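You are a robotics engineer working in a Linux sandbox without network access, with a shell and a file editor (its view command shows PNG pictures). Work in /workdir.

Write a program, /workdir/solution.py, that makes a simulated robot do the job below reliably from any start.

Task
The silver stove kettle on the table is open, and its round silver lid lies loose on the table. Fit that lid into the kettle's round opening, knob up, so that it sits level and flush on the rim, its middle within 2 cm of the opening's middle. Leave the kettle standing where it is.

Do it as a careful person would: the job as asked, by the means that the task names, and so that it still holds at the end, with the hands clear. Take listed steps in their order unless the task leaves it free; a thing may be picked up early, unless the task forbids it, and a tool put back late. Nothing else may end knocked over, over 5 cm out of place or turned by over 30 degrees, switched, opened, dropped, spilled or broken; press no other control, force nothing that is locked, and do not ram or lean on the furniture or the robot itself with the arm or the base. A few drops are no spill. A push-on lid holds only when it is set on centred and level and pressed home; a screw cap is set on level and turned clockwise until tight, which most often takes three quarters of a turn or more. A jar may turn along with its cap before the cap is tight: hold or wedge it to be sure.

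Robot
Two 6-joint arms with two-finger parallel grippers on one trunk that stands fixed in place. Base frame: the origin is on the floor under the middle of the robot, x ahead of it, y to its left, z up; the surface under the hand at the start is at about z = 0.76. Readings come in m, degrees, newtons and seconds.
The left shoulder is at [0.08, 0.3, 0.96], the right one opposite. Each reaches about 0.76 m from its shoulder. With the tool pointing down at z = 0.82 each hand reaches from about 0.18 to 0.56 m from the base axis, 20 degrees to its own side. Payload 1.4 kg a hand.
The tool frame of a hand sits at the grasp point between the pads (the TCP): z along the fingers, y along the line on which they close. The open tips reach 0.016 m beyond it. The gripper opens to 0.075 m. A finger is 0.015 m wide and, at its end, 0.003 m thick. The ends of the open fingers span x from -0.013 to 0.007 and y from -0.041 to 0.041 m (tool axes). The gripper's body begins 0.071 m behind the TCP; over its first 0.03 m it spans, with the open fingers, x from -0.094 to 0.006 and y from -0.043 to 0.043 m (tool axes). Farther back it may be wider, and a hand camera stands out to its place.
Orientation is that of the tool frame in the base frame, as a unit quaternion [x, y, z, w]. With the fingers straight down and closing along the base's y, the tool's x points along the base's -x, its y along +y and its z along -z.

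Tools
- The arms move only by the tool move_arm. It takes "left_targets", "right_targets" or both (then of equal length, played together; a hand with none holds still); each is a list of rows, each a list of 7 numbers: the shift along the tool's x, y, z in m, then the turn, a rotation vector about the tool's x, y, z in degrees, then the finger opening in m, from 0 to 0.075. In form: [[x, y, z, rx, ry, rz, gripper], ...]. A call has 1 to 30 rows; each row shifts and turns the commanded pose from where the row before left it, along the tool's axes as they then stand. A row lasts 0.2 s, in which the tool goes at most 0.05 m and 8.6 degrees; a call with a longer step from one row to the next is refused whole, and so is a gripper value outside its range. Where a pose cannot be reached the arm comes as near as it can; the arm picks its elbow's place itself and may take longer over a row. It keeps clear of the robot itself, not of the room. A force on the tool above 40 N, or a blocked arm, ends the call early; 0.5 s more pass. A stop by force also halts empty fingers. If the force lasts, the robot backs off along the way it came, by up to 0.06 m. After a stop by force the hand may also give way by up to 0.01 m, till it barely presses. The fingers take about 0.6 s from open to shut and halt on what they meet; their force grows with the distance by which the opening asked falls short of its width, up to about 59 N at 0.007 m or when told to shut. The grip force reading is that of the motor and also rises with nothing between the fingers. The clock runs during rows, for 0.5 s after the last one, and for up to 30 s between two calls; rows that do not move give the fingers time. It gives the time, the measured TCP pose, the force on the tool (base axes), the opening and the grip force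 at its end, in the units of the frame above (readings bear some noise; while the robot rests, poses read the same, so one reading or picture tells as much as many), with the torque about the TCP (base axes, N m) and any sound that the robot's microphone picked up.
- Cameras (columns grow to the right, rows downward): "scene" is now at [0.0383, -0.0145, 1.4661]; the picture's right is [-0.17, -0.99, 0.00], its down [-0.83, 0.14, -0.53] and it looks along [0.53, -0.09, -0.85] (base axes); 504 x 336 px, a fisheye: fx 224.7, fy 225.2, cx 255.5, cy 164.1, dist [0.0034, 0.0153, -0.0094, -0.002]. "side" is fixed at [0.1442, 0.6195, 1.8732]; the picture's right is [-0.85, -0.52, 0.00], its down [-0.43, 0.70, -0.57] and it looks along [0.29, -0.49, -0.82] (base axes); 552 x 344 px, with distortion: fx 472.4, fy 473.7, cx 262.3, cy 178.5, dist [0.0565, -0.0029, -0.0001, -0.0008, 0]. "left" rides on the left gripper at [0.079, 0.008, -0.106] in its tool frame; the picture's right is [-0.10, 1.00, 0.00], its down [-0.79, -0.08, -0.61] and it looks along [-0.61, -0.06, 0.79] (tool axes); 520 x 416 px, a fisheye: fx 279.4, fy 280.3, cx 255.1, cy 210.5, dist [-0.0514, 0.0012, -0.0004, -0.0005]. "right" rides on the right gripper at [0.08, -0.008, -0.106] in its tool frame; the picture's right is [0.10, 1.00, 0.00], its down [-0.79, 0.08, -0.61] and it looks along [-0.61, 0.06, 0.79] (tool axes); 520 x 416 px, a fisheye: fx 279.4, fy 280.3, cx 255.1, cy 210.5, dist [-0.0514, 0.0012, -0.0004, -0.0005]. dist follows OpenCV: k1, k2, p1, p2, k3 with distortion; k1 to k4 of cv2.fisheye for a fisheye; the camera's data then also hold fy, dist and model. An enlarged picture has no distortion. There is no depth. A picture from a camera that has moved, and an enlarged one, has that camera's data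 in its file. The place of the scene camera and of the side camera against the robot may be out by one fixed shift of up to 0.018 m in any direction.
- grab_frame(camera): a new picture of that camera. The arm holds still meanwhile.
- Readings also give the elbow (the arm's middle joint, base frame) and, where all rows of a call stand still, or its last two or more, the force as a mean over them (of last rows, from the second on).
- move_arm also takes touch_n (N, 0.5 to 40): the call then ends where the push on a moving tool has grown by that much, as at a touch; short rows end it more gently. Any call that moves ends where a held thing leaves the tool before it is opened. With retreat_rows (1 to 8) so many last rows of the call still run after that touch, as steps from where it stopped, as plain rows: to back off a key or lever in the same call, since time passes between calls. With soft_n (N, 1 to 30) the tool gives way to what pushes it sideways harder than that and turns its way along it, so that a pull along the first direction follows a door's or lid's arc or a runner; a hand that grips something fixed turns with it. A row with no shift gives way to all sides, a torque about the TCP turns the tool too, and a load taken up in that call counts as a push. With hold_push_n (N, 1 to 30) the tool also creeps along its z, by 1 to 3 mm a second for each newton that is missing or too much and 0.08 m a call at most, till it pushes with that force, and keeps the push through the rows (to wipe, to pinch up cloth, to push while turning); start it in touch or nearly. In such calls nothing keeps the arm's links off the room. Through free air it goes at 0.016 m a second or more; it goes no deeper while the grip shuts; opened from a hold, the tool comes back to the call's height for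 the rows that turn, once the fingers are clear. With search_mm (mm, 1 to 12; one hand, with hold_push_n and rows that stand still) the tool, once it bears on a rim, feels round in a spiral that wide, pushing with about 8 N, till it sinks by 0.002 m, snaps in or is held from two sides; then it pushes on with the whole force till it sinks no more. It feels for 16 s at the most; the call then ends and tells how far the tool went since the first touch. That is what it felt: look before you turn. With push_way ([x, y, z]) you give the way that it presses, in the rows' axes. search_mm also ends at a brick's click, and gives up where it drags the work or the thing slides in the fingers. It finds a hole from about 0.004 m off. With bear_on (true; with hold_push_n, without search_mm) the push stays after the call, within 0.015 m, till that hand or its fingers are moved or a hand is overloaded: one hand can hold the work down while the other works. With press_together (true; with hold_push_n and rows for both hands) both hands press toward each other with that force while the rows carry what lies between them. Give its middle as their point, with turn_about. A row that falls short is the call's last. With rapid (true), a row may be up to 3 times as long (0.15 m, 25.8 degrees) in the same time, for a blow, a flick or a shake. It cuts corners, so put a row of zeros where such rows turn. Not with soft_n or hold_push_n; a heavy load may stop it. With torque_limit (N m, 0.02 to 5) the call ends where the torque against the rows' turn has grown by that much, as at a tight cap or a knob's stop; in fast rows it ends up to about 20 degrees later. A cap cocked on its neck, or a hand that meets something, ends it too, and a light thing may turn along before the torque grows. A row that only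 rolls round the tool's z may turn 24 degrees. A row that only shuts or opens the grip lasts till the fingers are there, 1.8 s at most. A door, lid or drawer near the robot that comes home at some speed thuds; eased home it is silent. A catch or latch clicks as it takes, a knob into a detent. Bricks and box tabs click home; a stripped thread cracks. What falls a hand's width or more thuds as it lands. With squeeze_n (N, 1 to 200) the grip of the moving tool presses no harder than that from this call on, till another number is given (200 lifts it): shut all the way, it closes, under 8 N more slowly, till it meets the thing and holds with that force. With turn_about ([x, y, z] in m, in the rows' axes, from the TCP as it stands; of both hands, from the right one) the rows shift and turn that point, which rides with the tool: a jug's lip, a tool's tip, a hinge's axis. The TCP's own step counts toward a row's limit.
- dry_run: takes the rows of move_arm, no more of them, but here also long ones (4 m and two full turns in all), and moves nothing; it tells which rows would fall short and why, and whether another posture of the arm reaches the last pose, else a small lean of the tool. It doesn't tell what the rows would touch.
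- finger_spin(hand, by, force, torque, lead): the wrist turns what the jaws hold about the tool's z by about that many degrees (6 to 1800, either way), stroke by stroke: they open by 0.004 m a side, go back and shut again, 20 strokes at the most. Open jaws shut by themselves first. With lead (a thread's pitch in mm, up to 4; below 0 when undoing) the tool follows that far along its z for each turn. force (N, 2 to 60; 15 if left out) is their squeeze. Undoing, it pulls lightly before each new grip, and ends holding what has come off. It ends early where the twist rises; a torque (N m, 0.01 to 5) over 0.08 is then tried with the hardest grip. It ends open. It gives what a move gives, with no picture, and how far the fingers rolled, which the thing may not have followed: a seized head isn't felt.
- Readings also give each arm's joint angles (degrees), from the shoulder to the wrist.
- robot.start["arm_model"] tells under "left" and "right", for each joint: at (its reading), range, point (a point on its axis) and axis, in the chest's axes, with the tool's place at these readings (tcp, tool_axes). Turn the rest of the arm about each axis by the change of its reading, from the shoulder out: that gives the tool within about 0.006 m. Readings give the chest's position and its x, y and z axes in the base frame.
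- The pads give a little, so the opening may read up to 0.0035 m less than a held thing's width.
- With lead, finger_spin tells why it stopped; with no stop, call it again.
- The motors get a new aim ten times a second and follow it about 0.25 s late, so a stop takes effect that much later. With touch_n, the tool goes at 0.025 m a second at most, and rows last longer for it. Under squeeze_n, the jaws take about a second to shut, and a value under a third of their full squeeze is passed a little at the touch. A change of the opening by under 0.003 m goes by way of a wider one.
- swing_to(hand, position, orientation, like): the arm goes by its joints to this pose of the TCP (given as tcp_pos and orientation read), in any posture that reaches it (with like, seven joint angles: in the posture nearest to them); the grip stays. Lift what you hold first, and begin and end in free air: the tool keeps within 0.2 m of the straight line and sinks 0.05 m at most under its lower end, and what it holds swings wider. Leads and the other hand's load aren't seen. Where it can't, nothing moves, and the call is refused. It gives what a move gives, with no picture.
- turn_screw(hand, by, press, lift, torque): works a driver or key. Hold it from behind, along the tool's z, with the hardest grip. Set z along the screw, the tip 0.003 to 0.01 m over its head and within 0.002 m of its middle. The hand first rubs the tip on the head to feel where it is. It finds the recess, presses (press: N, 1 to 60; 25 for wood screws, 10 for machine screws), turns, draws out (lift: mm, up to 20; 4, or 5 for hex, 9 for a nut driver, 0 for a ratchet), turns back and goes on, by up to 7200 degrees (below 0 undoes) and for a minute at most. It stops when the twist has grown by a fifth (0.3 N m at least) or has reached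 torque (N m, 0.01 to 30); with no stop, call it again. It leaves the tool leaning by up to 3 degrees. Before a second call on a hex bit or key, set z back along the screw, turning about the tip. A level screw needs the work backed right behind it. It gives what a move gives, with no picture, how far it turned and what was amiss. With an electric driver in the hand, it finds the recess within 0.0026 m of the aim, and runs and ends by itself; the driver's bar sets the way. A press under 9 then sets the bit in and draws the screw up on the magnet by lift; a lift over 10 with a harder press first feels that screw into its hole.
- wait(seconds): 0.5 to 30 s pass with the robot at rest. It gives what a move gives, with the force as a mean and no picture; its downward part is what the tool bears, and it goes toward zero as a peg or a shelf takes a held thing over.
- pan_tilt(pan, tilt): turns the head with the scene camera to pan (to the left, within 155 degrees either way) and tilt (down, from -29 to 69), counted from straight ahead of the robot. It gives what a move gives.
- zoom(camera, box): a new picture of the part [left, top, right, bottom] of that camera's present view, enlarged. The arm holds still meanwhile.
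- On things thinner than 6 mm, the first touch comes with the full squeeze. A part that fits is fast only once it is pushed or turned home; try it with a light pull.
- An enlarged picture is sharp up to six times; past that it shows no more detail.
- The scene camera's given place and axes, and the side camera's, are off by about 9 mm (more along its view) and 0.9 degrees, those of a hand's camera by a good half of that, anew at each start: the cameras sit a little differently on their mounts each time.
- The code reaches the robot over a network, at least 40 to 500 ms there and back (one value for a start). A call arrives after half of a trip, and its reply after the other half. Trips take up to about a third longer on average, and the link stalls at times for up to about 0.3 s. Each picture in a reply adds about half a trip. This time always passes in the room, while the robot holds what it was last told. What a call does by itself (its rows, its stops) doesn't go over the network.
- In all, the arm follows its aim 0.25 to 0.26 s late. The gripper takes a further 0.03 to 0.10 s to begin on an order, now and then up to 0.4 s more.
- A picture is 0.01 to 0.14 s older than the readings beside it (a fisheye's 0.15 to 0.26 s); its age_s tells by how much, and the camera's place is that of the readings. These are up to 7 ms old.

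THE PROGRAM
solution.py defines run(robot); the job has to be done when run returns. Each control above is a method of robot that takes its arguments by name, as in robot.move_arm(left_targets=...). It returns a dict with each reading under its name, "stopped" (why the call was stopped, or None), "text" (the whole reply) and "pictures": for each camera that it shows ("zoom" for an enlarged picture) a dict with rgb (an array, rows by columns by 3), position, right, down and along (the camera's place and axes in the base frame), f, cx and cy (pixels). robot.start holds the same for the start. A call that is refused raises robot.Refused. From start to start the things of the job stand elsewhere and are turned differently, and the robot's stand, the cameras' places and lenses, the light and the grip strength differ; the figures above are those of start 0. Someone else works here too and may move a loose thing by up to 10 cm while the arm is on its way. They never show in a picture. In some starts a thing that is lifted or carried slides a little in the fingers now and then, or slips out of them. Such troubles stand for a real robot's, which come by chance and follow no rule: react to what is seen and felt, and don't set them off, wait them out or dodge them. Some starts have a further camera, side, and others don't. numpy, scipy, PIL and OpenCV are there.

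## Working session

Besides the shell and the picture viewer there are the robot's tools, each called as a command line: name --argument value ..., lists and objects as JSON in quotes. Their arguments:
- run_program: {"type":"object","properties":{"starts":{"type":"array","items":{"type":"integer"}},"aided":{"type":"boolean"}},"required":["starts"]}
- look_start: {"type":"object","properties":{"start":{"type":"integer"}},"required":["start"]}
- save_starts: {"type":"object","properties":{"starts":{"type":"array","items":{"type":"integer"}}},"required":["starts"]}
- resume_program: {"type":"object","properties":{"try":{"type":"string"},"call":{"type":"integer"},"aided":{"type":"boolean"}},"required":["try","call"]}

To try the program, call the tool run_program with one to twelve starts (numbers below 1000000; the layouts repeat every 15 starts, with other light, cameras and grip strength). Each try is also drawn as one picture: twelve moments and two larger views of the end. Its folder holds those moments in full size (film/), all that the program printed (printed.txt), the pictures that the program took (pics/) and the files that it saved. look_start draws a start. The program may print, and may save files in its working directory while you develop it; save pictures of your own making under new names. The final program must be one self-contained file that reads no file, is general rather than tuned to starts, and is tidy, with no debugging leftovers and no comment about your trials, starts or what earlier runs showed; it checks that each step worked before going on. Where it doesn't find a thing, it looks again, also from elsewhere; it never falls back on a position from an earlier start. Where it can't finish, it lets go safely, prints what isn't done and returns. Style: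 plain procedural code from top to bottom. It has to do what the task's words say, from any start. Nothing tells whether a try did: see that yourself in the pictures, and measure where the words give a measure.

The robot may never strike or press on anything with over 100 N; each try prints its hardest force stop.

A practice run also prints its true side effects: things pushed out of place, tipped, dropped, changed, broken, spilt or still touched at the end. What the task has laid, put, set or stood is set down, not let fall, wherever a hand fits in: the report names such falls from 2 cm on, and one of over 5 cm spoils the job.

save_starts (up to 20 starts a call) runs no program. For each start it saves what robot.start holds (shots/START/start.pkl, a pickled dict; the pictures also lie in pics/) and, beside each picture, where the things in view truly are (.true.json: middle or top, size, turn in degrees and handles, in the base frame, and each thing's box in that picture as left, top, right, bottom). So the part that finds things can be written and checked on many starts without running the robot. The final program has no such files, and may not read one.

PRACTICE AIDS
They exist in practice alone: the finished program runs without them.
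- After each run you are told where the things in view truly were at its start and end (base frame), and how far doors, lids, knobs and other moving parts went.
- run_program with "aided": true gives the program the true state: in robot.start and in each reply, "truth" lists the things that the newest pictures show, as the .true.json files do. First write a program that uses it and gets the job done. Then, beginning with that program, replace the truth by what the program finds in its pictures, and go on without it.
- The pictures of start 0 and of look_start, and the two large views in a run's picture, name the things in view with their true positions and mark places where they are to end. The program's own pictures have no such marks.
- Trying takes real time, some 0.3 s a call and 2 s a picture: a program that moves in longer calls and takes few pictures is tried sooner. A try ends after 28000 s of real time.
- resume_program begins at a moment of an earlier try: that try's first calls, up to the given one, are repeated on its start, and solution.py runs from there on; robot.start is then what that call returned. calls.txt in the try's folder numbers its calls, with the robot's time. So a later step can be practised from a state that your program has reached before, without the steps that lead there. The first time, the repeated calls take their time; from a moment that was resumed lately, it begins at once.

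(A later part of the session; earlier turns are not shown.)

```bash
cd /workdir && cat src/p3_arm.py src/p4_plan.py
```

```text
# ---------------------------------------------------------------- the arms

def joints_for(arm, p, R):
    """The six joint angles for a tool pose, with the elbow up; out of reach, the elbow comes out straight."""
    wrist = p + R @ arm.wrist - arm.base
    yaw = np.arctan2(wrist[1], wrist[0])
    M = turn(-yaw * UP) @ R @ np.diag([-1.0, 1.0, -1.0])
    pitch, side = np.arctan2(M[0, 2], M[2, 2]), np.arcsin(np.clip(-M[1, 2], -1, 1))
    out = np.hypot(*wrist[:2]) + arm.drop * np.sin(pitch) - arm.shoulder[0]
    up = wrist[2] + arm.drop * np.cos(pitch) - arm.shoulder[1]
    a, b, d = arm.upper, arm.fore, np.hypot(out, up)
    lean = np.arctan2(out, up) - np.arccos(np.clip((a * a + d * d - b * b) / (2 * a * d), -1, 1))
    bend = np.arccos(np.clip((d * d - a * a - b * b) / (2 * a * b), -1, 1))
    return np.array([yaw, lean, bend, pitch - lean - bend, side, np.arctan2(M[1, 0], M[1, 1])])


def chain(arm, q):
    """Tool place and axes, elbow and forearm end for rows of joint angles."""
    out = np.c_[np.cos(q[:, 0]), np.sin(q[:, 0]), 0 * q[:, 0]]
    slant = np.cumsum(q[:, 1:4], 1)
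    links = np.sin(slant)[..., None] * out[:, None] + np.cos(slant)[..., None] * UP
    elbow = arm.base + arm.shoulder[0] * out + arm.shoulder[1] * UP + arm.upper * links[:, 0]
    end = elbow + arm.fore * links[:, 1]
    R = Rotation.from_euler("ZYX", np.c_[q[:, 0], slant[:, 2], q[:, 4]]).as_matrix()
    R = R @ turn(q[:, 5:] * UP) @ np.diag([-1.0, 1.0, -1.0])
    return end - arm.drop * links[:, 2] - R @ arm.wrist, R, elbow, end


def pose_for(arm, q):
    p, R = chain(arm, q[None])[:2]
    return p[0], R[0]


def true_joints(arm):
    return arm.q + arm.offset


def tool_pose(arm):
    return pose_for(arm, true_joints(arm))


def read_pose(reply, side):
    return np.array(reply[side + "_tcp_pos"]), Rotation.from_quat(reply[side + "_orientation"]).as_matrix()


def new_arm(start, side):
    model, lens = start["arm_model"][side], start["pictures"][side]
    six = [0, 1, 3, 4, 5, 6]
    point, axis = np.array(model["point"])[six] + start["chest position"], np.array(model["axis"])[six]
    tool = np.array(model["tcp"]) + start["chest position"], np.array(model["tool_axes"]).T
    wrist = point[5] + axis[5] * ((point[4] - point[5]) @ axis[5])
    arm = SimpleNamespace(
        side=side, base=point[0], shoulder=(np.hypot(*(point[1] - point[0])[:2]), point[1, 2] - point[0, 2]),
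        upper=np.linalg.norm(point[2] - point[1]), fore=np.linalg.norm(point[3] - point[2]),
        drop=np.linalg.norm(wrist - point[3]), wrist=placed(inverse(tool), wrist),
        lens=lens, mount=compose(inverse(read_pose(start, side)), camera_pose(lens)),
        offset=SAG.copy(), lead=np.array([-FRICTION, FRICTION]), width=start[side + "_width"], grip=WIDE,
        squeeze=FIRM_SQUEEZE, lid=None, calibrated=False)
    sense = np.sign([axis[0, 2], 1, 1, 1, axis[4, 0], axis[5, 2]])[:, None]
    travel = np.radians(np.array(model["range"])[six] - np.array(model["at"])[six, None])
    arm.low, arm.high = np.sort(joints_for(arm, *tool)[:, None] + sense * travel).T
    arm.q = arm.aim = joints_for(arm, *read_pose(start, side))
    p, R = tool_pose(arm)
    arm.way_out = [rest_joints(arm)] + [joints_for(arm, p + shift, R) for shift in ([-0.125, 0, 0.09], [-0.05, 0, 0.06])]
    return arm


def rest_joints(arm, dip=0):
    """A posture with the hand raised and aside, where the head's camera sees past it."""
    outward = np.sign(arm.base[1])
    return joints_for(arm, np.array([0.31, 0.44 * outward, TABLE + 0.23]), tool_axes(25 * outward, 48 + dip))


def slack(arm, q):
    """Degrees left to the nearest joint limit, over rows of true joint angles; 3 mm of reach count as one."""
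    q = np.atleast_2d(q)
    reach = (arm.upper + arm.fore) * (1 - np.cos(np.maximum(q[:, 2].min(), 0) / 2)) / 0.003 - 1
    return min(reach, np.degrees(np.minimum(q - arm.offset - arm.low, arm.high - q + arm.offset).min()))


def held_knob(arm):
    return placed(tool_pose(arm), knob_of(arm.lid))


def knob_at(arm, place, heading, pitch):
    """The joint angles that bring the held knob, or else the spot meant for it, to a place."""
    R = tool_axes(heading, pitch)
    return joints_for(arm, place - R @ (GRASP if arm.lid is None else knob_of(arm.lid)), R)


def rows_along(arm, aims, pace):
    """Rows for move_arm that lead from the present aim through further aims, at most `pace` metres each."""
    path = [arm.aim]
    for aim in aims:
        p, R = chain(arm, np.linspace(path[-1], aim, 9))[:2]
        far = np.linalg.norm(np.diff(p, axis=0), axis=1).max() / pace
        turned = np.linalg.norm(turn_vector(np.swapaxes(R[:-1], 1, 2) @ R[1:]), axis=1).max() / min(0.12, 5 * pace)
        path.extend(np.linspace(path[-1], aim, 2 + int(8 * max(far, turned)))[1:])
    p, R = chain(arm, np.array(path))[:2]
    shifts = (np.diff(p, axis=0)[:, None] @ R[:-1])[:, 0]
    turns = np.degrees(turn_vector(np.swapaxes(R[:-1], 1, 2) @ R[1:]))
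    return np.c_[shifts, turns, np.full(len(shifts), arm.grip)].tolist(), path[1:]


def send(robot, arm, rows, **options):
    reply = robot.move_arm(**{arm.side + "_targets": rows}, **options)
    arm.q, arm.width = joints_for(arm, *read_pose(reply, arm.side)), reply[arm.side + "_width"]
    stop = reply["stopped"] or ("out of reach" if "out of reach" in reply["text"] else "")
    if stop:
        arm.aim = arm.q
    if arm.lid is not None and (arm.width < 0.008 or "left the tool" in stop):
        arm.lid = None
        raise Setback("the lid slipped out of the fingers")
    if stop:
        raise Setback(f"the {arm.side} arm stopped short ({stop})")


def drive(robot, arm, waypoints, pace=0.025, touching=False):
    """Go through true joint angles, aiming ahead of each joint by what its friction holds it back."""
    aims, last, lead = [], arm.q, arm.aim - arm.q
    for q in waypoints:
        q = np.clip(q - arm.offset, arm.low, arm.high)
        sense = np.sign(q - last) * (np.abs(q - last) > np.radians(0.08))
        lead = np.where(sense == 0, lead, np.where(sense > 0, arm.lead[1], arm.lead[0]))
        aims += [last + lead, q + lead]
        last = q
    rows, path = rows_along(arm, aims + aims[-1:], pace)
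    for i in range(0, len(rows), 30):
        arm.aim = path[:i + 30][-1]
        send(robot, arm, rows[i:i + 30])
    if not touching:
        trail = np.clip(arm.aim - arm.q, -np.radians(2), np.radians(2))
        arm.lead += [np.where(sense == s, 0.7 * (trail - arm.lead[k]), 0) for k, s in enumerate((-1, 1))]


def settle(robot, arm, q, within=0.0015, pace=0.01):
    """Go to true joint angles and correct until the readings put the tool there."""
    if slack(arm, q) < 0:
        raise Setback(f"the {arm.side} arm cannot reach")
    for _ in range(5):
        drive(robot, arm, [q], pace)
        if np.linalg.norm(tool_pose(arm)[0] - pose_for(arm, q)[0]) < within:
            break


def set_grip(robot, arm, opening, squeeze=FIRM_SQUEEZE):
    arm.grip, arm.squeeze = opening, squeeze
    send(robot, arm, [[0.0] * 6 + [opening]] * 5, squeeze_n=squeeze)


# ---------------------------------------------------------------- planning

# Balls that enclose things, as x, y, z and radius in their own axes.
HAND_BALLS = np.array([[0, y, 0.005, 0.012] for y in (-0.03, 0.03)]
                      + [[-0.015, y, -0.025, 0.022] for y in (-0.032, 0.032)]
                      + [[x, y, -0.072, 0.027] for x in (-0.013, -0.075) for y in (-0.035, 0.035)]
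                      + [[-0.044, 0, z, 0.045] for z in (-0.11, -0.15, -0.19)]
                      + [[0.035, 0, -0.128, 0.015], [0.086, 0, -0.115, 0.019]])
LID_BALLS = np.c_[circle(0.036, 0.006, 8), np.full(8, 0.014)]
KETTLE_BALLS = np.array([[0, 0, 0.025, 0.102], [0, 0, 0.065, 0.078], [-0.095, 0, 0.09, 0.022], [-0.118, 0, 0.122, 0.016]]
                        + [[0.066 * np.sin(a), 0, 0.148 + 0.066 * np.cos(a), 0.013] for a in np.linspace(-1.7, 1.7, 11)])
TRUNK_BALLS = np.array([[0.08, y, z, 0.06] for y in (-0.3, 0.3) for z in (0.92, 0.99)]
                       + [[0, 0, z, 0.06] for z in np.arange(0.95, 1.5, 0.08)])
DECK_FRONT, DECK_TOP = 0.16, 0.89


def placed_balls(pose, balls):
    return np.c_[placed(pose, balls[:, :3]), balls[:, 3]]


def arm_balls(arm, q):
    """Centres (for each row of joint angles) and radii of the balls round hand, load and forearm."""
    p, R, elbow, end = chain(arm, q)
    hand = HAND_BALLS if arm.lid is None else np.vstack([HAND_BALLS, placed_balls(arm.lid, LID_BALLS)])
    forearm = end[:, None] + np.linspace(0, 0.6, 4)[:, None] * (elbow - end)[:, None]
    return (np.concatenate([p[:, None] + hand[:, :3] @ np.swapaxes(R, 1, 2), forearm], 1),
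            np.r_[hand[:, 3], np.full(4, 0.045)])


def surroundings(scene, arm, kettle=True, lid=True):
    """The balls that an arm has to keep clear of, and how far ahead a wall may stand."""
    other = scene.arms["left" if arm.side == "right" else "right"]
    centres, radii = arm_balls(other, true_joints(other)[None])
    balls = [TRUNK_BALLS, np.c_[centres[0], radii]] + [[[*place, 0.047]] for place in scene.others]
    if kettle:
        balls.append(placed_balls(scene.kettle, KETTLE_BALLS))
    if lid and scene.lid is not None and arm.lid is None:
        balls.append([[*scene.lid[0], 0.05]])
    return np.vstack(balls), scene.wall


def clearance(arm, q, around, table=True):
    """The least gap between the arm and what is around it, for each row of true joint angles."""
    balls, wall = around
    centres, radii = arm_balls(arm, np.atleast_2d(q))
    x, z = centres[..., 0], centres[..., 2]
    gap = (np.linalg.norm(centres[:, :, None] - balls[:, :3], axis=-1) - balls[:, 3]).min(2)
    gap = np.minimum.reduce([gap, wall - x, np.maximum(x - DECK_FRONT, z - DECK_TOP)] + [z - TABLE] * table)
    return (gap - radii).min(1)


def is_free(arm, a, b, around, margin):
    """Whether the way between two postures keeps the margin, or at least the gap that its ends have."""
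    gaps = clearance(arm, np.linspace(a, b, 4 + int(np.abs(b - a).max() / 0.05)), around)
    share = np.linspace(0, 1, len(gaps)) * np.abs(b - a).max()
    needed = np.minimum(margin, np.minimum(gaps[0] + 0.05 * share, gaps[-1] + 0.05 * share[::-1]) - 0.003)
    return bool((gaps >= needed).all())


def route(arm, start, goal, around, margin=0.04):
    """Waypoints to a goal: straight if that is free, else short and low by one or two postures between."""
    if is_free(arm, start, goal, around, margin):
        return [goal]
    rng = np.random.default_rng(0)
    vias = [joints_for(arm, rng.uniform([0.25, -0.5, TABLE + 0.1], [0.65, 0.6, TABLE + 0.42]),
                       tool_axes(rng.uniform(-100, 100), rng.uniform(5, 45))) for _ in range(1500)]
    vias += [a + rng.uniform() * (goal - a) * rng.uniform(0, 1, 6) + rng.normal(0, 0.15, 6) for a in [start] * 1000]
    vias = np.array([q for q in vias if slack(arm, q) > 5])
    vias = vias[clearance(arm, vias, around) > margin]
    p, R = chain(arm, np.vstack([vias, start, goal]))[:2]
    marks = np.c_[p, 0.1 * R.reshape(-1, 9)]
    toll = 0.5 * p[:-2, 2] + np.maximum(0.4 - p[:-2, 0], 0) + 0.3 * np.abs(R[:-2, 2, 1])
    costs = [np.linalg.norm(marks[:-2] - end, axis=1) + toll for end in marks[-2:]]
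    near = np.argsort(costs[0] + costs[1])[:500]
    first, last = ([i for i in near if is_free(arm, end, vias[i], around, margin)] for end in (start, goal))
    pairs = [(costs[0][i] + np.linalg.norm(marks[i] - marks[j]) + costs[1][j], i, j) for i in first for j in last]
    for _, i, j in sorted(pairs)[:5000]:
        if is_free(arm, vias[i], vias[j], around, margin):
            return [vias[i], goal] if i == j else [vias[i], vias[j], goal]
    raise Setback(f"no free way for the {arm.side} arm")


def travel(robot, scene, arm, goal):
    drive(robot, arm, route(arm, true_joints(arm), goal, surroundings(scene, arm)))


def pick_postures(arm, lid, heading):
    """Postures for taking the lid from the table: a first look, just short of the knob, and at the knob."""
    return [knob_at(arm, knob_of(lid) - back * ahead(heading) + up * UP, heading, PICK_PITCH)
            for back, up in ((0.04, 0.075), (0.02, 0.022), (0, 0))]


def plan_pick(scene, arm, lid, like=None):
    """The best heading for taking the lid, with its rating; a rating below zero means that there is none."""
    around, options = surroundings(scene, arm, lid=False), []
    for heading in range(-100, 101, 5):
        q = np.array(pick_postures(arm, lid, heading))
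        room = min(slack(arm, q) - 3, 300 * (clearance(arm, q, around, table=False).min() - 0.012), 15)
        options.append((room, room - 0.03 * (np.degrees(abs(q[2, 4])) if like is None else abs(heading - like)), heading))
    room, _, heading = max(options, key=lambda option: option[1])
    return room, heading


def stand_off(scene, arm, heading, pitch, back, up, freedom):
    """The roomiest posture before the kettle whose heading and pitch differ by `freedom` degrees at most."""
    options = [(swing, dip) for swing in np.linspace(-freedom, freedom, 9) for dip in np.linspace(0, 0.6 * freedom, 4)]
    q = np.array([knob_at(arm, scene.kettle[0] - back * ahead(heading + swing) + up * UP, heading + swing, pitch + dip)
                  for swing, dip in options])
    room = np.minimum([slack(arm, row) - 3 for row in q], 400 * clearance(arm, q, surroundings(scene, arm, False, False)))
    best = np.argmax(np.minimum(room, 8) - 0.15 * np.abs(options).sum(1))
    return q[best], room[best]


def plan_entry(scene, arm, near=None):
    """The best way in under the handle, with its room to spare; below zero there is no way."""
    square = np.degrees(np.arctan2(scene.kettle[1][1, 1], scene.kettle[1][0, 1]))
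    sides = [h for h in (square, square - 180 * np.sign(square)) if near is None or ahead(h) @ ahead(near) > 0]
    around, options = surroundings(scene, arm, False, False), []
    for heading, skew, pitch in corners(sides, range(-24, 25, 3), [4, 7, 11]):
        q = np.array([knob_at(arm, scene.kettle[0] - back * ahead(heading + skew) + up * UP, heading + skew, pitch)
                      for back, up in ((0.04, 0.185), (0, SEATED_KNOB))])
        headroom = 15 - 0.45 * abs(skew) - 0.7 * (pitch - 5)
        rooms = np.array([slack(arm, q) - 1, 400 * clearance(arm, q, around).min(), headroom])
        merit = -np.exp(-rooms / [3, 3, 6]).sum() - 0.03 * abs(pitch - 7)
        options.append(SimpleNamespace(heading=heading + skew, pitch=pitch, room=rooms.min(), merit=merit))
    options = sorted(options, key=lambda entry: -entry.merit)[:8]
    for entry in options:
        entry.look, far = stand_off(scene, arm, entry.heading, entry.pitch, 0.13, 0.24, 32)
        entry.before, close = stand_off(scene, arm, entry.heading, entry.pitch, 0.06, 0.187, 12)
        entry.room = min(entry.room, far, close)
        entry.merit -= 0.5 * (np.exp(-far / 3) + np.exp(-close / 3))
    return max(options, key=lambda entry: entry.merit)
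```

```bash
cd /workdir && cat src/p1_shapes.py src/p2_see.py src/p5_look.py
```

```text
# ---------------------------------------------------------------- shapes

def join(*parts):
    return {name: np.concatenate([part[name] for part in parts]) for name in parts[0]}


def swept(centre, axis, radius, slope=0.0, facing=UP, within=180, dark=0, weight=1.0):
    """A round surface, given by cross-sections. Its outline counts where the surface's normal lies `within`
    so many degrees of `facing`. `dark` is 1 if it is darker than what lies beyond, -1 if lighter, else 0."""
    ones = np.ones(len(centre))
    part = dict(centre=centre, axis=unit(axis) + 0 * centre, facing=unit(facing) + 0 * centre, radius=radius * ones,
                slope=slope * ones, limit=np.cos(np.radians(within)) * ones, dark=dark * ones, weight=weight * ones)
    return join(dict(part, side=ones), dict(part, side=-ones))


def ring(radius, height, bead, rise, within, count, **look):
    out = circle(1, 0, count)
    facing = np.cos(np.radians(rise)) * out + np.sin(np.radians(rise)) * UP
    return swept(radius * out + height * UP, np.cross(UP, out), bead, 0.0, facing, within, **look)


def tube(points, radius, count, **look):
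    lengths = np.r_[0, np.cumsum(np.linalg.norm(np.diff(points, axis=0), axis=1))]
    s = np.linspace(0, lengths[-1], count)
    centre = np.stack([np.interp(s, lengths, column) for column in np.transpose(points)], -1)
    radius = np.interp(s, lengths, radius + 0 * lengths)
    return swept(centre, np.gradient(centre, axis=0), radius, -np.gradient(radius, s), **look)


def turned(heights, radii, count, **look):
    return tube(np.outer(heights, UP), np.array(radii), count, **look)


def handle_shape():
    """The kettle's dark grip, oval with rounded ends, and the two straps that carry it."""
    a, cap = np.linspace(-0.667, 0.667, 27), np.radians(np.arange(10, 81, 10))
    arc = np.c_[0.0775 * np.sin(a), 0 * a, 0.2134 - 0.0775 * (1 - np.cos(a)) + 0.001 * a ** 4]
    along = np.c_[np.cos(a), 0 * a, -np.sin(a)]
    strap = np.c_[[0.0613, 0.065, 0.0668, 0.0648, 0.0593], np.zeros(5), [0.118, 0.133, 0.151, 0.167, 0.181]]
    parts = []
    for flank in (-ACROSS, ACROSS):
        look = dict(facing=flank, within=90, dark=1, weight=1.5)
        parts.append(swept(arc + 0.0022 * flank, along, 0.0105, **look))
        for end, out in ((arc[0], -along[0]), (arc[-1], along[-1])):
            parts.append(swept(end + 0.0022 * flank + 0.0143 * np.outer(np.sin(cap), out), out,
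                               0.005 + 0.0054 * np.cos(cap), 0.378 * np.tan(cap), **look))
            parts.append(tube(strap * [np.sign(end[0]), 1, 1] + 0.0068 * flank, 0.0007, 8,
                              facing=flank, within=90, weight=0.3))
    return join(*parts)


def finger_shape(opening):
    inner = np.array([[0.005, 0, 0.016], [-0.0048, 0, 0.016], [-0.0156, 0, 0.005], [-0.0386, 0, -0.03]])
    outer = np.array([[0.007, 0.0018, 0.015], [0.007, 0.0066, -0.0127], [0.007, 0.0151, -0.033]])
    tip = np.array([[0.0056, 0.0008, 0.016], [0.0056, 0.0018, 0.016]])
    parts = []
    for s in (-1, 1):
        a, b, c = ((edge + opening / 2 * ACROSS) * [1, s, 1] for edge in (inner, outer, tip))
        parts += [tube(a, 0, 20, facing=-s * ACROSS, within=90, weight=0.5),
                  tube(b, 0, 20, facing=s * ACROSS, within=90, dark=1), tube(c, 0, 2, within=90, dark=1, weight=3)]
    return join(*parts)


HANDLE = handle_shape()
OPEN_KETTLE = join(HANDLE, ring(0.0449, 0.1241, 0.0015, 135, 45, 64, dark=-1),
                   ring(0.0462, 0.1235, 0, 225, 45, 64, dark=-1, weight=0.5))
KETTLE_FROM_ABOVE = join(
    HANDLE, ring(0.0447, RIM_HEIGHT, 0, 180, 90, 64, weight=1.5), ring(0.0965, 0.0054, 0.004, -45, 45, 64, weight=0.5),
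    ring(0.0895, 0.0324, 0.01, 10, 12, 64, weight=0.5), turned([0.045, 0.075, 0.102], [0.0994, 0.087, 0.0697], 10, weight=0.3),
    tube([[-0.0839, 0, 0.0754], [-0.0988, 0, 0.0997], [-0.1186, 0, 0.1253]], np.array([0.017, 0.0156, 0.0122]), 10, weight=0.7))
LID_TOP = join(ring(0.0073, 0.034, 0.003, 70, 40, 16, dark=1),
               turned([0.0175, 0.0235, 0.0262, 0.029, 0.032, 0.035, 0.0363],
                      [0.0056, 0.005, 0.0063, 0.0109, 0.0115, 0.0109, 0.0096], 22, dark=1),
               ring(0.0478, 0.0084, 0.0012, 0, 60, 96),
               ring(0.0487, 0.0095, 0, -80, 15, 64), ring(0.0485, FLANGE_HEIGHT, 0, -80, 15, 64))
LID_FROM_SIDE = join(LID_TOP, ring(0.0432, 0, 0, -75, 25, 64))
LID_FROM_ABOVE = join(ring(0.0061, 0.0311, 0.0055, 40, 50, 32, dark=1, weight=1.5), ring(0.0478, 0.0084, 0.0012, 0, 90, 72))
SMALL_LID = ring(0.042, 0.008, 0.001, 0, 90, 72)
LID_HULL = np.vstack([circle(0.046, -0.002), circle(0.051, 0.009), circle(0.03, 0.017), circle(0.012, 0.037)])
KETTLE_HULL = np.vstack([circle(0.1, 0), circle(0.1, 0.04), circle(0.05, 0.13), [[x, 0, 0.215] for x in (-0.06, 0.06)]])
FINGER_HULL = np.vstack([corners([-0.007, 0.008], [-0.001, 0.004], [0.017]), corners([-0.07, 0.008], [-0.001, 0.026], [-0.05])])


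# ---------------------------------------------------------------- matching shapes to pictures

def camera_pose(pic):
    return np.array(pic["position"], float), np.array([pic["right"], pic["down"], pic["along"]], float).T


def project(pic, points):
    x, y, z = np.moveaxis((points - pic["pose"][0]) @ pic["pose"][1], -1, 0)
    if pic.get("model") == "fisheye":
        r = np.hypot(x, y) + 1e-9
        t = np.arctan2(r, z)
        scale = t * np.polyval([*pic["dist"][::-1], 1], t * t) / r
    else:
        scale = 1 / np.maximum(z, 0.01)
    return np.stack([pic["cx"] + pic["f"] * x * scale, pic["cy"] + pic.get("fy", pic["f"]) * y * scale], -1)


def zoom_on(robot, camera, lens, points):
    """An enlarged picture of the part of a camera's view that holds the points."""
    pixel, size = project(lens, points), np.array(lens["rgb"].shape[1::-1])
    low, high = np.clip(pixel.min(0), 0, size - 1), np.clip(pixel.max(0), 0, size - 1)
    if (high - low).min() < 8:
        raise Setback(f"the {camera} camera does not face what it is to see")
    pic = robot.zoom(camera=camera, box=np.r_[low, high].tolist())["pictures"]["zoom"]
    return dict(pic, pose=lens["pose"], hidden=np.zeros(pic["rgb"].shape[:2], np.uint8))


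def hide(pic, points):
    """Leave out of the matching whatever the hull of these points covers."""
    cv2.fillConvexPoly(pic["hidden"], cv2.convexHull(np.rint(project(pic, points)).astype(np.int32)), 1)


def outline(pic, shape, p, R):
    """A shape's outline at one pose or many: its points, normals, pixels, normals in the picture and weights."""
    w = (pic["pose"][0] - p)[..., None, :] @ R - shape["centre"]
    along = (w * shape["axis"]).sum(-1)
    w = w - along[..., None] * shape["axis"]
    far = np.linalg.norm(w, axis=-1) + 1e-9
    c = (shape["radius"] - shape["slope"] * along) / far
    s = shape["side"] * np.sqrt(np.maximum(1 - c * c, 0))
    out = (c[..., None] * w + s[..., None] * np.cross(shape["axis"], w)) / far[..., None]
    normal = unit(out + shape["slope"][:, None] * shape["axis"])
    shows = (np.abs(c) < 1) & ((normal * shape["facing"]).sum(-1) >= shape["limit"])
    points = (shape["centre"] + shape["radius"][:, None] * out) @ np.swapaxes(R, -1, -2) + p[..., None, :]
    normal = normal @ np.swapaxes(R, -1, -2)
    return points, normal, project(pic, points), unit(normal @ pic["pose"][1][:, :2]), shows * shape["weight"]


def in_view(pic, pixel):
    h, w = pic["hidden"].shape
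    u, v = (np.rint(np.clip(pixel[..., k], 0, size - 1)).astype(int) for k, size in enumerate((w, h)))
    return u, v, (u > 1) & (v > 1) & (u < w - 2) & (v < h - 2) & (pic["hidden"][v, u] == 0)


def gradients(pic, blur):
    grey = cv2.GaussianBlur(pic["rgb"].astype(np.float32).mean(2), (0, 0), blur)
    level = cv2.GaussianBlur(grey, (0, 0), 6 * blur) + 12
    return np.dstack([cv2.Sobel(grey, cv2.CV_32F, dx, 1 - dx) / level for dx in (1, 0)]) * np.float32(0.31 * blur)


def nearest_edges(slopes, dark, pixel, way, reach):
    """For each outline pixel, how far along its normal the best edge lies, and how clear that edge is."""
    steps = np.arange(-reach, reach + 1)
    at = (pixel[:, None] + steps[:, None] * way[:, None]).astype(np.float32)
    g = cv2.remap(slopes, at[..., 0], at[..., 1], cv2.INTER_LINEAR)
    size, rise, dark = np.hypot(g[..., 0], g[..., 1]) + 1e-6, (g * way[:, None]).sum(-1), dark[:, None]
    rise = np.where(dark == 0, np.abs(rise), np.maximum(rise * dark, 0))
    clear = rise / np.hypot(size, np.where(dark == 0, 0.05, 0.2)) * (rise / size) ** 6
    clear[:, 1:-1] *= (rise[:, 1:-1] >= rise[:, :-2]) & (rise[:, 1:-1] > rise[:, 2:])
    row, best = np.arange(len(pixel)), 1 + np.argmax((clear * (1 - 0.5 * (steps / reach) ** 2))[:, 1:-1], 1)
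    a, b, c = (rise[row, best + k] for k in (-1, 0, 1))
    return steps[best] + np.clip(0.5 * (a - c) / np.minimum(a - 2 * b + c, -1e-9), -1, 1), clear[row, best]


def refine(pic, slopes, shape, pose, guess, doubt, reaches):
    """Pull a pose onto the picture's edges. Gives the pose and the share of the outline that lies on edges."""
    p, R = pose
    eye, axes = pic["pose"]
    for reach in reaches:
        points, normal, pixel, way, weight = outline(pic, shape, p, R)
        size = np.abs((points - eye) @ axes[:, 2]) * np.linalg.norm(normal @ axes[:, :2], axis=1) / pic["f"]
        offset, clear = nearest_edges(slopes, shape["dark"], pixel, way, int(np.clip(reach / np.median(size), 3, 60)))
        whole, weight = weight.sum(), weight * in_view(pic, pixel)[2]
        J, miss = np.c_[normal, np.cross(points - p, normal)], offset * size
        pull = np.r_[guess[0] - p, turn_vector(guess[1] @ R.T)]
        noise, step = np.hypot(0.2 * reach, 0.6 * size), np.zeros(6)
        for _ in range(4):
            w = weight * clear / (1 + ((miss - J @ step) / noise) ** 2) ** 1.5 / (2.5 * noise) ** 2
            step = np.linalg.solve((J.T * w) @ J + np.diag(doubt ** -2), (J.T * w) @ miss + pull / doubt ** 2)
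        p, R = p + step[:3], turn(step[3:]) @ R
    match = clear / (1 + ((miss - J @ step) / np.hypot(0.0005, size)) ** 4)
    return (p, R), (weight * match).sum() / max(weight.sum(), 0.4 * whole, 1)


def direction_maps(pic, play):
    """How well an edge is met within `play` pixels: 16 directions of either sign, then 16 from dark to light."""
    g = gradients(pic, max(1.0, 0.15 * play))
    size = np.hypot(g[..., 0], g[..., 1]) + 1e-6
    disc = cv2.getStructuringElement(cv2.MORPH_ELLIPSE, (2 * int(0.7 * play) + 1,) * 2)
    rises = [g @ np.float32(ahead(a)[:2]) / size for a in np.arange(16) * 22.5]
    maps = [c ** 8 * size ** 2 / (size ** 2 + 0.15 ** 2) for c in rises[:8]]
    maps += [np.maximum(c, 0) ** 8 * size ** 2 / (size ** 2 + 0.4 ** 2) for c in rises]
    maps = [cv2.blur(cv2.dilate(m, disc), (2 * int(0.7 * play) + 1,) * 2) for m in maps]
    return np.array(maps[:8] + maps)


def rate_poses(pic, maps, shape, p, R):
    scores = []
    for i in range(0, len(p), 500):
        _, _, pixel, way, weight = outline(pic, shape, p[i:i + 500], R[i:i + 500])
        u, v, shown = in_view(pic, pixel)
        sector = np.rint(np.arctan2(way[..., 1], way[..., 0]) * 8 / np.pi).astype(int) + 8 * (shape["dark"] < 0)
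        met = np.where(shown, maps[sector % 16 + 16 * (shape["dark"] != 0), v, u], 0.2)
        scores.append((met * weight).sum(1) / (weight.sum(1) + 1))
    return np.concatenate(scores)


def locate(pic, shape, guess, span, count, play, doubt=None):
    """Search for a shape within `span` of a guessed pose (three shifts in m, three turns in degrees) by `count`
    trials that may each miss by `play` metres. Gives the best pose and the share of its outline that is seen."""
    rng = np.random.default_rng(0)
    metric = np.repeat([1, np.pi / 180], 3)
    span, doubt = span * metric, (np.multiply(span, 0.6) if doubt is None else doubt) * metric
    pivot = shape["centre"].mean(0)[2] * UP
    shape, guess = dict(shape, centre=shape["centre"] - pivot), (placed(guess, pivot), guess[1])
    shows = outline(pic, shape, *guess)[4] > 0 if span[:2].max() < 0.1 else shape["weight"] > 0
    coarse = {name: column[shows][::3] for name, column in shape.items()}
    scale = pic["f"] / np.linalg.norm(guess[0] - pic["pose"][0])
    trials = rng.uniform(-1, 1, (count, 6)) * span
    for width, rounds in ((play, 2), (0.5 * play, 1)):
        maps = direction_maps(pic, max(1.5, width * scale))
        for _ in range(rounds):
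            scores = rate_poses(pic, maps, coarse, guess[0] + trials[:, :3], turn(trials[:, 3:]) @ guess[1])
            best = trials[np.argsort(-scores)[:40]]
            jitter = np.minimum(0.3 * span, width * np.repeat([0.8, 12], 3))
            trials = np.vstack([best, np.repeat(best, 30, 0) + rng.normal(size=(1200, 6)) * jitter])
    slopes, reaches = gradients(pic, 1.2), play * np.array([1, 1, 0.7, 0.5, 0.4, 0.3, 0.25, 0.2])
    pose, support = max((refine(pic, slopes, shape, (guess[0] + t[:3], turn(t[3:]) @ guess[1]), guess, doubt, reaches)
                         for t in np.vstack([best[::5], np.zeros(6)])), key=lambda fit: fit[1])
    return (placed(pose, -pivot), pose[1]), support


# ---------------------------------------------------------------- looking

def standing(pose):
    """The nearest pose that stands upright on the table."""
    return np.r_[pose[0][:2], TABLE], turn(np.arctan2(pose[1][1, 0], pose[1][0, 0]) * UP)


def grown(points, margin):
    return (points[:, None] + corners(*[[-margin, margin]] * 3)).reshape(-1, 3)


def is_coloured(pic, lid):
    """Whether a lid is much redder than the table round it, as earthenware is and steel is not."""
    redness = []
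    for radius in (0.028, 0.075):
        u, v, _ = in_view(pic, project(pic, placed(lid, circle(radius, 0.01, 40))))
        red, _, blue = np.median(pic["rgb"][v, u], 0) + 5
        redness.append(red / blue)
    return redness[0] > 1.3 * redness[1]


def find_kettle(robot, lens, wide, middle):
    rough, _ = locate(wide, KETTLE_FROM_ABOVE, middle, [0.24, 0.42, 0, 0, 0, 180], 50000, 0.012,
                      [1, 1, 0.01, 0.6, 0.6, 360])
    close = zoom_on(robot, "scene", lens, grown(placed(rough, KETTLE_HULL), 0.03))
    fits = [locate(close, KETTLE_FROM_ABOVE, (rough[0], turn(half * np.pi * UP) @ rough[1]),
                   [0.015, 0.015, 0.015, 1.5, 1.5, 6], 1000, 0.004) for half in (0, 1)]
    kettle, support = max(fits, key=lambda fit: fit[1])
    return kettle if support > 0.45 else None


def find_lids(robot, scene, lens, wide, middle):
    """Note the steel lid, if it lies on the table, and any other lid as a thing to keep clear of."""
    scene.lid, scene.others = None, []
    for shape in (LID_FROM_ABOVE, SMALL_LID, LID_FROM_ABOVE):
        if shape is LID_FROM_ABOVE and scene.lid is not None:
            continue
        lid, support = locate(wide, shape, middle, [0.28, 0.45, 0, 0, 0, 0], 30000, 0.005, [1, 1, 0.005, 0.6, 0.6, 0.6])
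        hide(wide, placed(lid, LID_HULL))
        if support > 0.3 and is_coloured(wide, lid):
            scene.others.append(standing(lid)[0])
        elif support > 0.4 and shape is LID_FROM_ABOVE:
            close = zoom_on(robot, "scene", lens, grown(placed(lid, LID_HULL), 0.03))
            lid, support = locate(close, shape, lid, [0.015, 0.015, 0.01, 2, 2, 0.1], 1500, 0.003)
            scene.lid = standing(lid) if support > 0.55 else None


def survey(robot, scene, lid_wanted):
    """Find the kettle and the lids with the head's camera, turning the head elsewhere while one is missing."""
    found = False
    for pan, tilt, leftward in ((2, 55, 0), (22, 58, 0.2), (-20, 58, -0.2), (2, 62, 0)):
        robot.pan_tilt(pan=pan, tilt=tilt)
        lens = robot.grab_frame(camera="scene")["pictures"]["scene"]
        lens, middle = dict(lens, pose=camera_pose(lens)), np.array([0.54, 0.03 + leftward, TABLE])
        wide = zoom_on(robot, "scene", lens, middle + corners([-0.26, 0, 0.26], [-0.44, 0, 0.44], [0]))
        kettle = find_kettle(robot, lens, wide, (middle, np.eye(3)))
        if kettle is None:
            continue
        found, scene.kettle = True, standing(kettle)
        hide(wide, placed(kettle, KETTLE_HULL))
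        find_lids(robot, scene, lens, wide, (np.r_[middle[:2], kettle[0][2]], np.eye(3)))
        if scene.lid is not None or not lid_wanted:
            break
    if not found:
        raise Setback("the head's camera does not find the kettle")
    lids = scene.others + ([] if scene.lid is None else [scene.lid[0] + 0.02 * ahead(0)])
    scene.wall = max([scene.kettle[0][0] + 0.11] + [place[0] + 0.05 for place in lids])


def hand_picture(robot, arm, points, fingers=True):
    """What a hand's camera sees of some points, placed where the hand is believed to be."""
    tool = tool_pose(arm)
    pic = zoom_on(robot, arm.side, dict(arm.lens, pose=compose(tool, arm.mount)), points)
    for s in (-1, 1) * fingers:
        hide(pic, placed(tool, (FINGER_HULL + arm.width / 2 * ACROSS) * [1, s, 1]))
    return pic


def calibrate_camera(robot, arm):
    """Learn from its own fingertips how a hand's camera sits on the hand, against other backgrounds if need be."""
    for dip in (0, -15, 15):
        if dip:
            drive(robot, arm, [rest_joints(arm, dip)])
        tool = tool_pose(arm)
        pic = hand_picture(robot, arm, placed(tool, corners([0.01], [-0.058, 0.058], [-0.02, 0.035])), fingers=False)
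        seen, support = locate(pic, finger_shape(arm.width), tool, [0.013] * 3 + [0] * 3, 5000, 0.002,
                               [0.005] * 3 + [0.5] * 3)
        if support > 0.55:
            arm.mount, arm.calibrated = compose(inverse(seen), pic["pose"]), True
            return
    raise Setback(f"the {arm.side} camera does not make out its fingers")


def reconcile(arm, expected, seen, doubt):
    """Share the gap between where a thing was expected and where it is seen between the thing, which may be
    off by `doubt`, and the arm's joints, which are never quite where they read. Gives the thing's pose."""
    q, relative = true_joints(arm), compose(inverse(tool_pose(arm)), seen)
    poses = [compose(pose_for(arm, q + step), relative) for step in 1e-3 * np.eye(6)] + [expected]
    gaps = np.array([np.r_[p - seen[0], turn_vector(R @ seen[1].T)] for p, R in poses])
    A, play = gaps[:6].T / 1e-3, np.radians(1.5) ** 2
    doubt = doubt * np.repeat([1, np.pi / 180], 3)
    arm.offset = arm.offset + play * A.T @ np.linalg.solve(play * A @ A.T + np.diag(doubt ** 2), gaps[6])
    return compose(tool_pose(arm), relative)


def see_lid_on_table(robot, scene, arm, near):
    """Update the lid's place from the hand's camera, searching ever wider. Gives how far off it was."""
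    expected = scene.lid
    searches = ((0.012, 0.008, 3, 2000, 0.003), (0.04, 0.025, 6, 12000, 0.004), (0.13, 0.02, 4, 50000, 0.005))
    for reach, height, tilt, count, play in searches[0 if near else 1:]:
        region = np.vstack([circle(0.05 + reach, z) for z in (-height, 0.037 + height)])
        pic = hand_picture(robot, arm, expected[0] + region)
        seen, support = locate(pic, LID_FROM_SIDE, expected, [reach, reach, height, tilt, tilt, 0.1], count, play)
        if support > 0.5 and not is_coloured(pic, seen):
            scene.lid = reconcile(arm, standing(expected), seen, [0.1, 0.1, 0.001, 0.5, 0.5, 90])
            return np.linalg.norm(knob_of(seen) - knob_of(expected))
    raise Setback("the lid is not where it was")


def see_lid_in_hand(robot, arm):
    """Measure how the lid sits between the fingers."""
    tool = tool_pose(arm)
    expected = compose(tool, arm.lid)
    pic = hand_picture(robot, arm, grown(placed(expected, LID_HULL), 0.012))
    for reach, tilt, count, enough in ((0.006, 6, 1500, 0.65), (0.02, 35, 30000, 0.5)):
        seen, support = locate(pic, LID_FROM_SIDE, expected, [reach] * 3 + [tilt, tilt, 0.1], count, 0.003)
        if support > enough:
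            arm.lid = compose(inverse(tool), seen)
            return
    raise Setback("the lid is not made out between the fingers")


def see_kettle(robot, scene, arm, shape, near=True):
    """Measure how the hand stands to the kettle, searching ever wider. Gives the picture and the pose in it."""
    searches = (([0.012] * 3 + [1.5] * 3, 1500, 0.003, [0.001, 0.001, 0.001, 0.2, 0.2, 0.2]),
                ([0.045] * 3 + [6, 6, 8], 25000, 0.005, [0.015, 0.015, 0.001, 0.3, 0.3, 1]))
    for span, count, play, doubt in searches[0 if near else 1:]:
        region = placed(scene.kettle, corners([-0.07, 0.07], [0], [0.115, 0.225]))
        pic = hand_picture(robot, arm, grown(region, 0.6 * span[0] + 0.005))
        if arm.lid is not None:
            hide(pic, placed(compose(tool_pose(arm), arm.lid), LID_HULL))
        seen, support = locate(pic, shape, scene.kettle, span, count, play)
        if support > 0.55:
            scene.kettle = reconcile(arm, standing(scene.kettle), seen, doubt)
            return pic, seen
    raise Setback("the kettle is not where it was")


def see_lid_on_kettle(robot, scene, arm):
    """The pose, in the kettle's axes, of the lid that lies on it."""
    pic, kettle = see_kettle(robot, scene, arm, HANDLE)
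    seated = placed(kettle, (RIM_HEIGHT - FLANGE_HEIGHT) * UP), kettle[1]
    fits = [locate(pic, LID_TOP, seated, span, count, 0.003) for span, count in
            (([0.003, 0.003, 0.003, 2, 2, 0.1], 500), ([0.02, 0.02, 0.015, 20, 20, 0.1], 20000))]
    lid, support = max(fits, key=lambda fit: fit[1])
    if support < 0.5:
        raise Setback("the lid is seen neither on the table nor on the kettle")
    return compose(inverse(kettle), lid)
```

```bash
cd /workdir && cat src/dev_log.py src/x1.py dev/mkresume.py dev/hinge.py dev/brief.sh build.sh; ls runs | tail -30; ls dev
```

```text
# ---- development logging (not part of the final program)
import pickle as _pk, traceback as _tb
_S = dict(truth={}, t=0, fits=[], log=[], n=0, reply=None)
np.set_printoptions(linewidth=200, suppress=True, precision=1)
def _log(*a):
    _S["log"].append("%5.1f " % _S["t"] + " ".join(str(x) for x in a))
class _Proxy:
    def __init__(s, r): s._r = r; s.start = r.start; s.Refused = r.Refused
    def __getattr__(s, k):
        def f(**kw):
            r = getattr(s._r, k)(**kw); _S["n"] += 1
            _S["t"] = r.get("time", _S["t"])
            for t in r.get("truth") or []: _S["truth"][t["name"]] = t
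            if k == "move_arm": _S["reply"] = r
            if r.get("stopped") or "sound" in r["text"] or "reach" in r["text"]: _log("!!", k, r.get("stopped"), [l for l in r["text"].split("\n") if "sound" in l or "reach" in l])
            return r
        return f
def _rel(scene):
    T = _S["truth"]
    if "stove kettle" not in T or "stove kettle lid" not in T: return None
    return np.array(T["stove kettle lid"]["handles"][0]) - np.r_[T["stove kettle"]["handles"][0][:2], TABLE]
def _name(shape):
    return ([k for k, v in globals().items() if v is shape and k.isupper()] + ["fingers"])[0]
_locate = locate
def locate(pic, shape, guess, span, count, play, doubt=None):
    pose, s = _locate(pic, shape, guess, span, count, play, doubt)
    _log("   fit#%d call %d" % (len(_S["fits"]), _S["n"]), _name(shape), "%.2f" % s, 1000 * (pose[0] - guess[0]), np.degrees(turn_vector(pose[1] @ guess[1].T)))
    _S["fits"].append(dict(pic={k: (cv2.imencode(".png", v)[1] if k in ("rgb", "hidden") else v) for k, v in pic.items()}, shape=_name(shape), guess=guess, span=span, count=count, play=play, doubt=doubt, pose=pose, support=s, truth=dict(_S["truth"])))
    return pose, s
def _wrap(name, after=None):
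    fn = globals()[name]
    def g(*a, **k):
        if after is None:
            _log(name, "call", _S["n"]); _S.setdefault("states", {})[_S["n"]] = (name, _pk.dumps(a[1:]))
        r = fn(*a, **k)
        if after: after(r, *a, **k)
        return r
    globals()[name] = g
def _frame(arm):
    z = tool_pose(arm)[1][:, 2]; f = unit(z * [1, 1, 0]); return np.array([f, np.cross(UP, f), UP])
def _lidnow(arm):
    r = _rel(0)
    if arm.lid is None or r is None or np.hypot(*r[:2]) > 0.05 or "scene" not in _S: return []
    b = placed(tool_pose(arm), knob_of(arm.lid)) - (placed(_S["scene"].kettle, RIM_HEIGHT * UP) - RIM_HEIGHT * UP)
    return ["believed", 1000 * _frame(arm) @ b, "true", 1000 * _frame(arm) @ r, "tilt", _S["truth"]["stove kettle lid"]["tilt"], "w", arm.width]
def _after_kettle(r, robot, scene, arm, *a, **k):
    _S["scene"] = scene; F = _frame(arm); o = ["offset", np.degrees(arm.offset)]
    if arm.lid is not None:
        b = placed(tool_pose(arm), knob_of(arm.lid)) - (placed(scene.kettle, RIM_HEIGHT * UP) - RIM_HEIGHT * UP); o += ["knob believed", 1000 * F @ b]
        if _rel(scene) is not None: o += ["true-believed", 1000 * F @ (_rel(scene) - b), "tilt", _S["truth"]["stove kettle lid"]["tilt"], "/ %.0f" % angle_between((tool_pose(arm)[1] @ arm.lid[1])[:, 2], UP)]
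    _log(" kettle:", *o)
_wrap("see_kettle", _after_kettle)
_wrap("see_lid_in_hand", lambda r, robot, arm: _log(" in hand: knob", 1000 * knob_of(arm.lid), "pitch %.1f roll %.1f" % (np.degrees(np.arctan2(-arm.lid[1][2, 2], -arm.lid[1][0, 2])), np.degrees(arm.lid[1][1, 2])), "w", arm.width))
_wrap("see_lid_on_table", lambda r, robot, scene, arm, near: _log(" on table: moved %.0f" % (1000 * r), "knob in tool", 1000 * placed(inverse(tool_pose(arm)), knob_of(scene.lid)), "offset", np.degrees(arm.offset), _S["truth"].get("stove kettle lid", {}).get("handles")))
_wrap("drive", lambda r, robot, arm, w, *a, **k: _log("   drive", arm.side[0], len(w), "miss", 1000 * _frame(arm) @ (tool_pose(arm)[0] - pose_for(arm, w[-1])[0]), "F", _S["reply"][arm.side + "_force"], *_lidnow(arm)))
_wrap("plan_entry", lambda e, scene, arm, *a: _log(" entry", arm.side, "h %.0f p %d room %.1f merit %.2f" % (e.heading, e.pitch, e.room, e.merit)))
_wrap("set_grip", lambda r, robot, arm, *a: _log(" grip", a, arm.width, _S["reply"][arm.side + "_grip_force"], None if _rel(0) is None else (1000 * _frame(arm) @ _rel(0), _S["truth"]["stove kettle lid"]["tilt"])))
_wrap("see_lid_on_kettle", lambda r, robot, scene, arm, *a, **k: _log(" on kettle: seat", 1000 * (placed(r, FLANGE_HEIGHT * UP) - RIM_HEIGHT * UP), "tilt %.1f" % angle_between(r[1][:, 2], UP), "flush", is_flush(r), "knob seen", 1000 * scene.kettle[1] @ knob_of(r), "true", None if _rel(0) is None else (1000 * _rel(0), _S["truth"]["stove kettle lid"]["tilt"])))
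for _n in ("fit_lid", "survey", "take_lid", "approach_kettle", "carry_in", "seat_lid", "hinge_down", "ease_home", "let_go", "take_lid_again", "put_down"): _wrap(_n)
_run, _print = run, print
def print(*a):
    _log(*a); _print(*a)
def run(robot):
    try: _run(_Proxy(robot))
    except Exception: print(_tb.format_exc()[-700:])
    open("log.txt", "w").write("\n".join(_S["log"]) + "\n"); _pk.dump(_S["fits"], open("fits.pkl", "wb")); _pk.dump(_S.get("states"), open("states.pkl", "wb"))
STOP, BACK = 13, 0.002
def resume(robot, scene, arm, entry):
    tilt, uphill = lid_slope(arm)
    tilts = np.linspace(tilt, 0, 30)
    drive(robot, arm, [knob_at(arm, hinged_knob(scene, tilt, uphill) - 0.002 * UP, entry.heading, entry.pitch)], pace=0.003, touching=True)
    set_grip(robot, arm, SHUT, LIGHT_SQUEEZE)
    press, reached = 0.003, -1
    for _ in range(12):
        arc = np.array([hinged_knob(scene, t, uphill) for t in tilts])
        last, reached = reached, np.argmin(np.linalg.norm(arc - held_knob(arm), axis=1))
        if reached <= last:
            press += 0.002
        if press > 0.012 or tilts[reached] < 4:
            break
        goal = min(reached + 3, 29)
        forward = np.interp(tilts[goal], [10, 22], [-0.001, 0.002])
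        drive(robot, arm, [knob_at(arm, arc[goal] + forward * uphill - press * UP, entry.heading, entry.pitch)], pace=0.003, touching=True)
        see_kettle(robot, scene, arm, HANDLE)
    let_go(robot, arm, entry)
    see_lid_on_kettle(robot, scene, arm)
"""mkresume.py extra.py try:call ... : solution.py that resumes with the pickled state of that call; extra.py defines resume(robot,*state)"""
import sys, pickle, zlib, base64, subprocess, numpy as np
sys.path.insert(0,'/workdir')
subprocess.run(['/workdir/build.sh'])
import core as C
states=[]
for a in sys.argv[2:]:
    run,call=a.split(':')
    S=pickle.load(open(f'/workdir/runs/{run}/states.pkl','rb'))
    if not call.isdigit(): call=[k for k,v in S.items() if v[0]==call][-1]
    name,blob=S[int(call)]; args=pickle.loads(blob); scene=args[0]
    for arm in scene.arms.values(): arm.lens=dict(arm.lens,rgb=np.zeros_like(arm.lens['rgb']))
    key=np.r_[[C.pose_for(arm,arm.q)[0] for arm in scene.arms.values()]].ravel()
    states.append((key,args)); print(run,call,name)
blob=base64.b64encode(zlib.compress(pickle.dumps(states),9)).decode()
open('/workdir/solution.py','a').write('\n'+open(sys.argv[1]).read()+f'''
def _run(robot):
    import zlib, base64
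    st = _pk.loads(zlib.decompress(base64.b64decode("{blob}")))
    key = np.r_[robot.start["left_tcp_pos"], robot.start["right_tcp_pos"]]
    args = min(st, key=lambda s: np.linalg.norm(s[0] - key))[1]
    _S["scene"] = args[0]
    resume(robot, *args)
''')
import sys,re
for d in sys.argv[2:]:
    print('---',d); n=0; on=False
    for l in open(d+'/log.txt'):
        if 'seat_lid call' in l: n+=1; on=(n==int(sys.argv[1])); buf=[]
        if not on: continue
        m=re.search(r'drive . \d miss (\[.*?\]) F (\[.*?\]) believed (\[.*?\]) true (\[.*?\]) tilt (\d+)',l)
        f=lambda s:' '.join('%5.1f'%float(x) for x in s.strip('[]').replace(',',' ').split())
        if m: buf.append('%s  miss %s | Fz %s | bel %s | true %s | %s'%(l[:5],f(m[1]),f(m[2])[-5:],f(m[3]),f(m[4]),m[5]))
        elif ' kettle: offset' in l and 'believed' in l:
            m=re.search(r'knob believed (\[.*?\])',l); buf[-1]+=' | seen '+f(m[1])
        elif 'hinge_down' in l: buf=buf[-3:]+['hinge']
        elif 'ease_home' in l: buf.append('ease')
        elif 'grip (0.035' in l: buf.append(l.strip()); print('\n'.join(buf)); on=False
#!/bin/sh
grep -v "fit#\|entry \|  drive " $1/log.txt | sed 's/offset \[[^]]*\]//' | cut -c1-200
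#!/bin/sh
cd /workdir/src
cat p0_head.py p1_shapes.py p2_see.py p3_arm.py p4_plan.py p5_look.py p6_task.py > ../core.py
if [ "$1" = final ]; then cp ../core.py ../solution.py; else cat ../core.py dev_log.py $2 > ../solution.py; fi
cd ..; python3 -c "import solution"
015_start5
015_start6
015_start7
015_start8
015_start9
016_start2
017_start2
017_start3
017_start4
017_start5
018_start2
018_start3
018_start4
018_start5
019_start2
020_start3
021_start4
022_start5
023_start0
023_start1
023_start10
023_start11
023_start12
023_start13
023_start14
023_start17
023_start6
023_start7
023_start8
023_start9
KP.pkl
a1.py
a2.py
a3.py
a4.py
a5.py
a6.py
a7.py
a8.py
b1.py
b2.py
brief.sh
calib.py
hinge.py
k_hand.pkl
k_scene.pkl
mkresume.py
shapes.py
util.py
vf.py
vis.py
```

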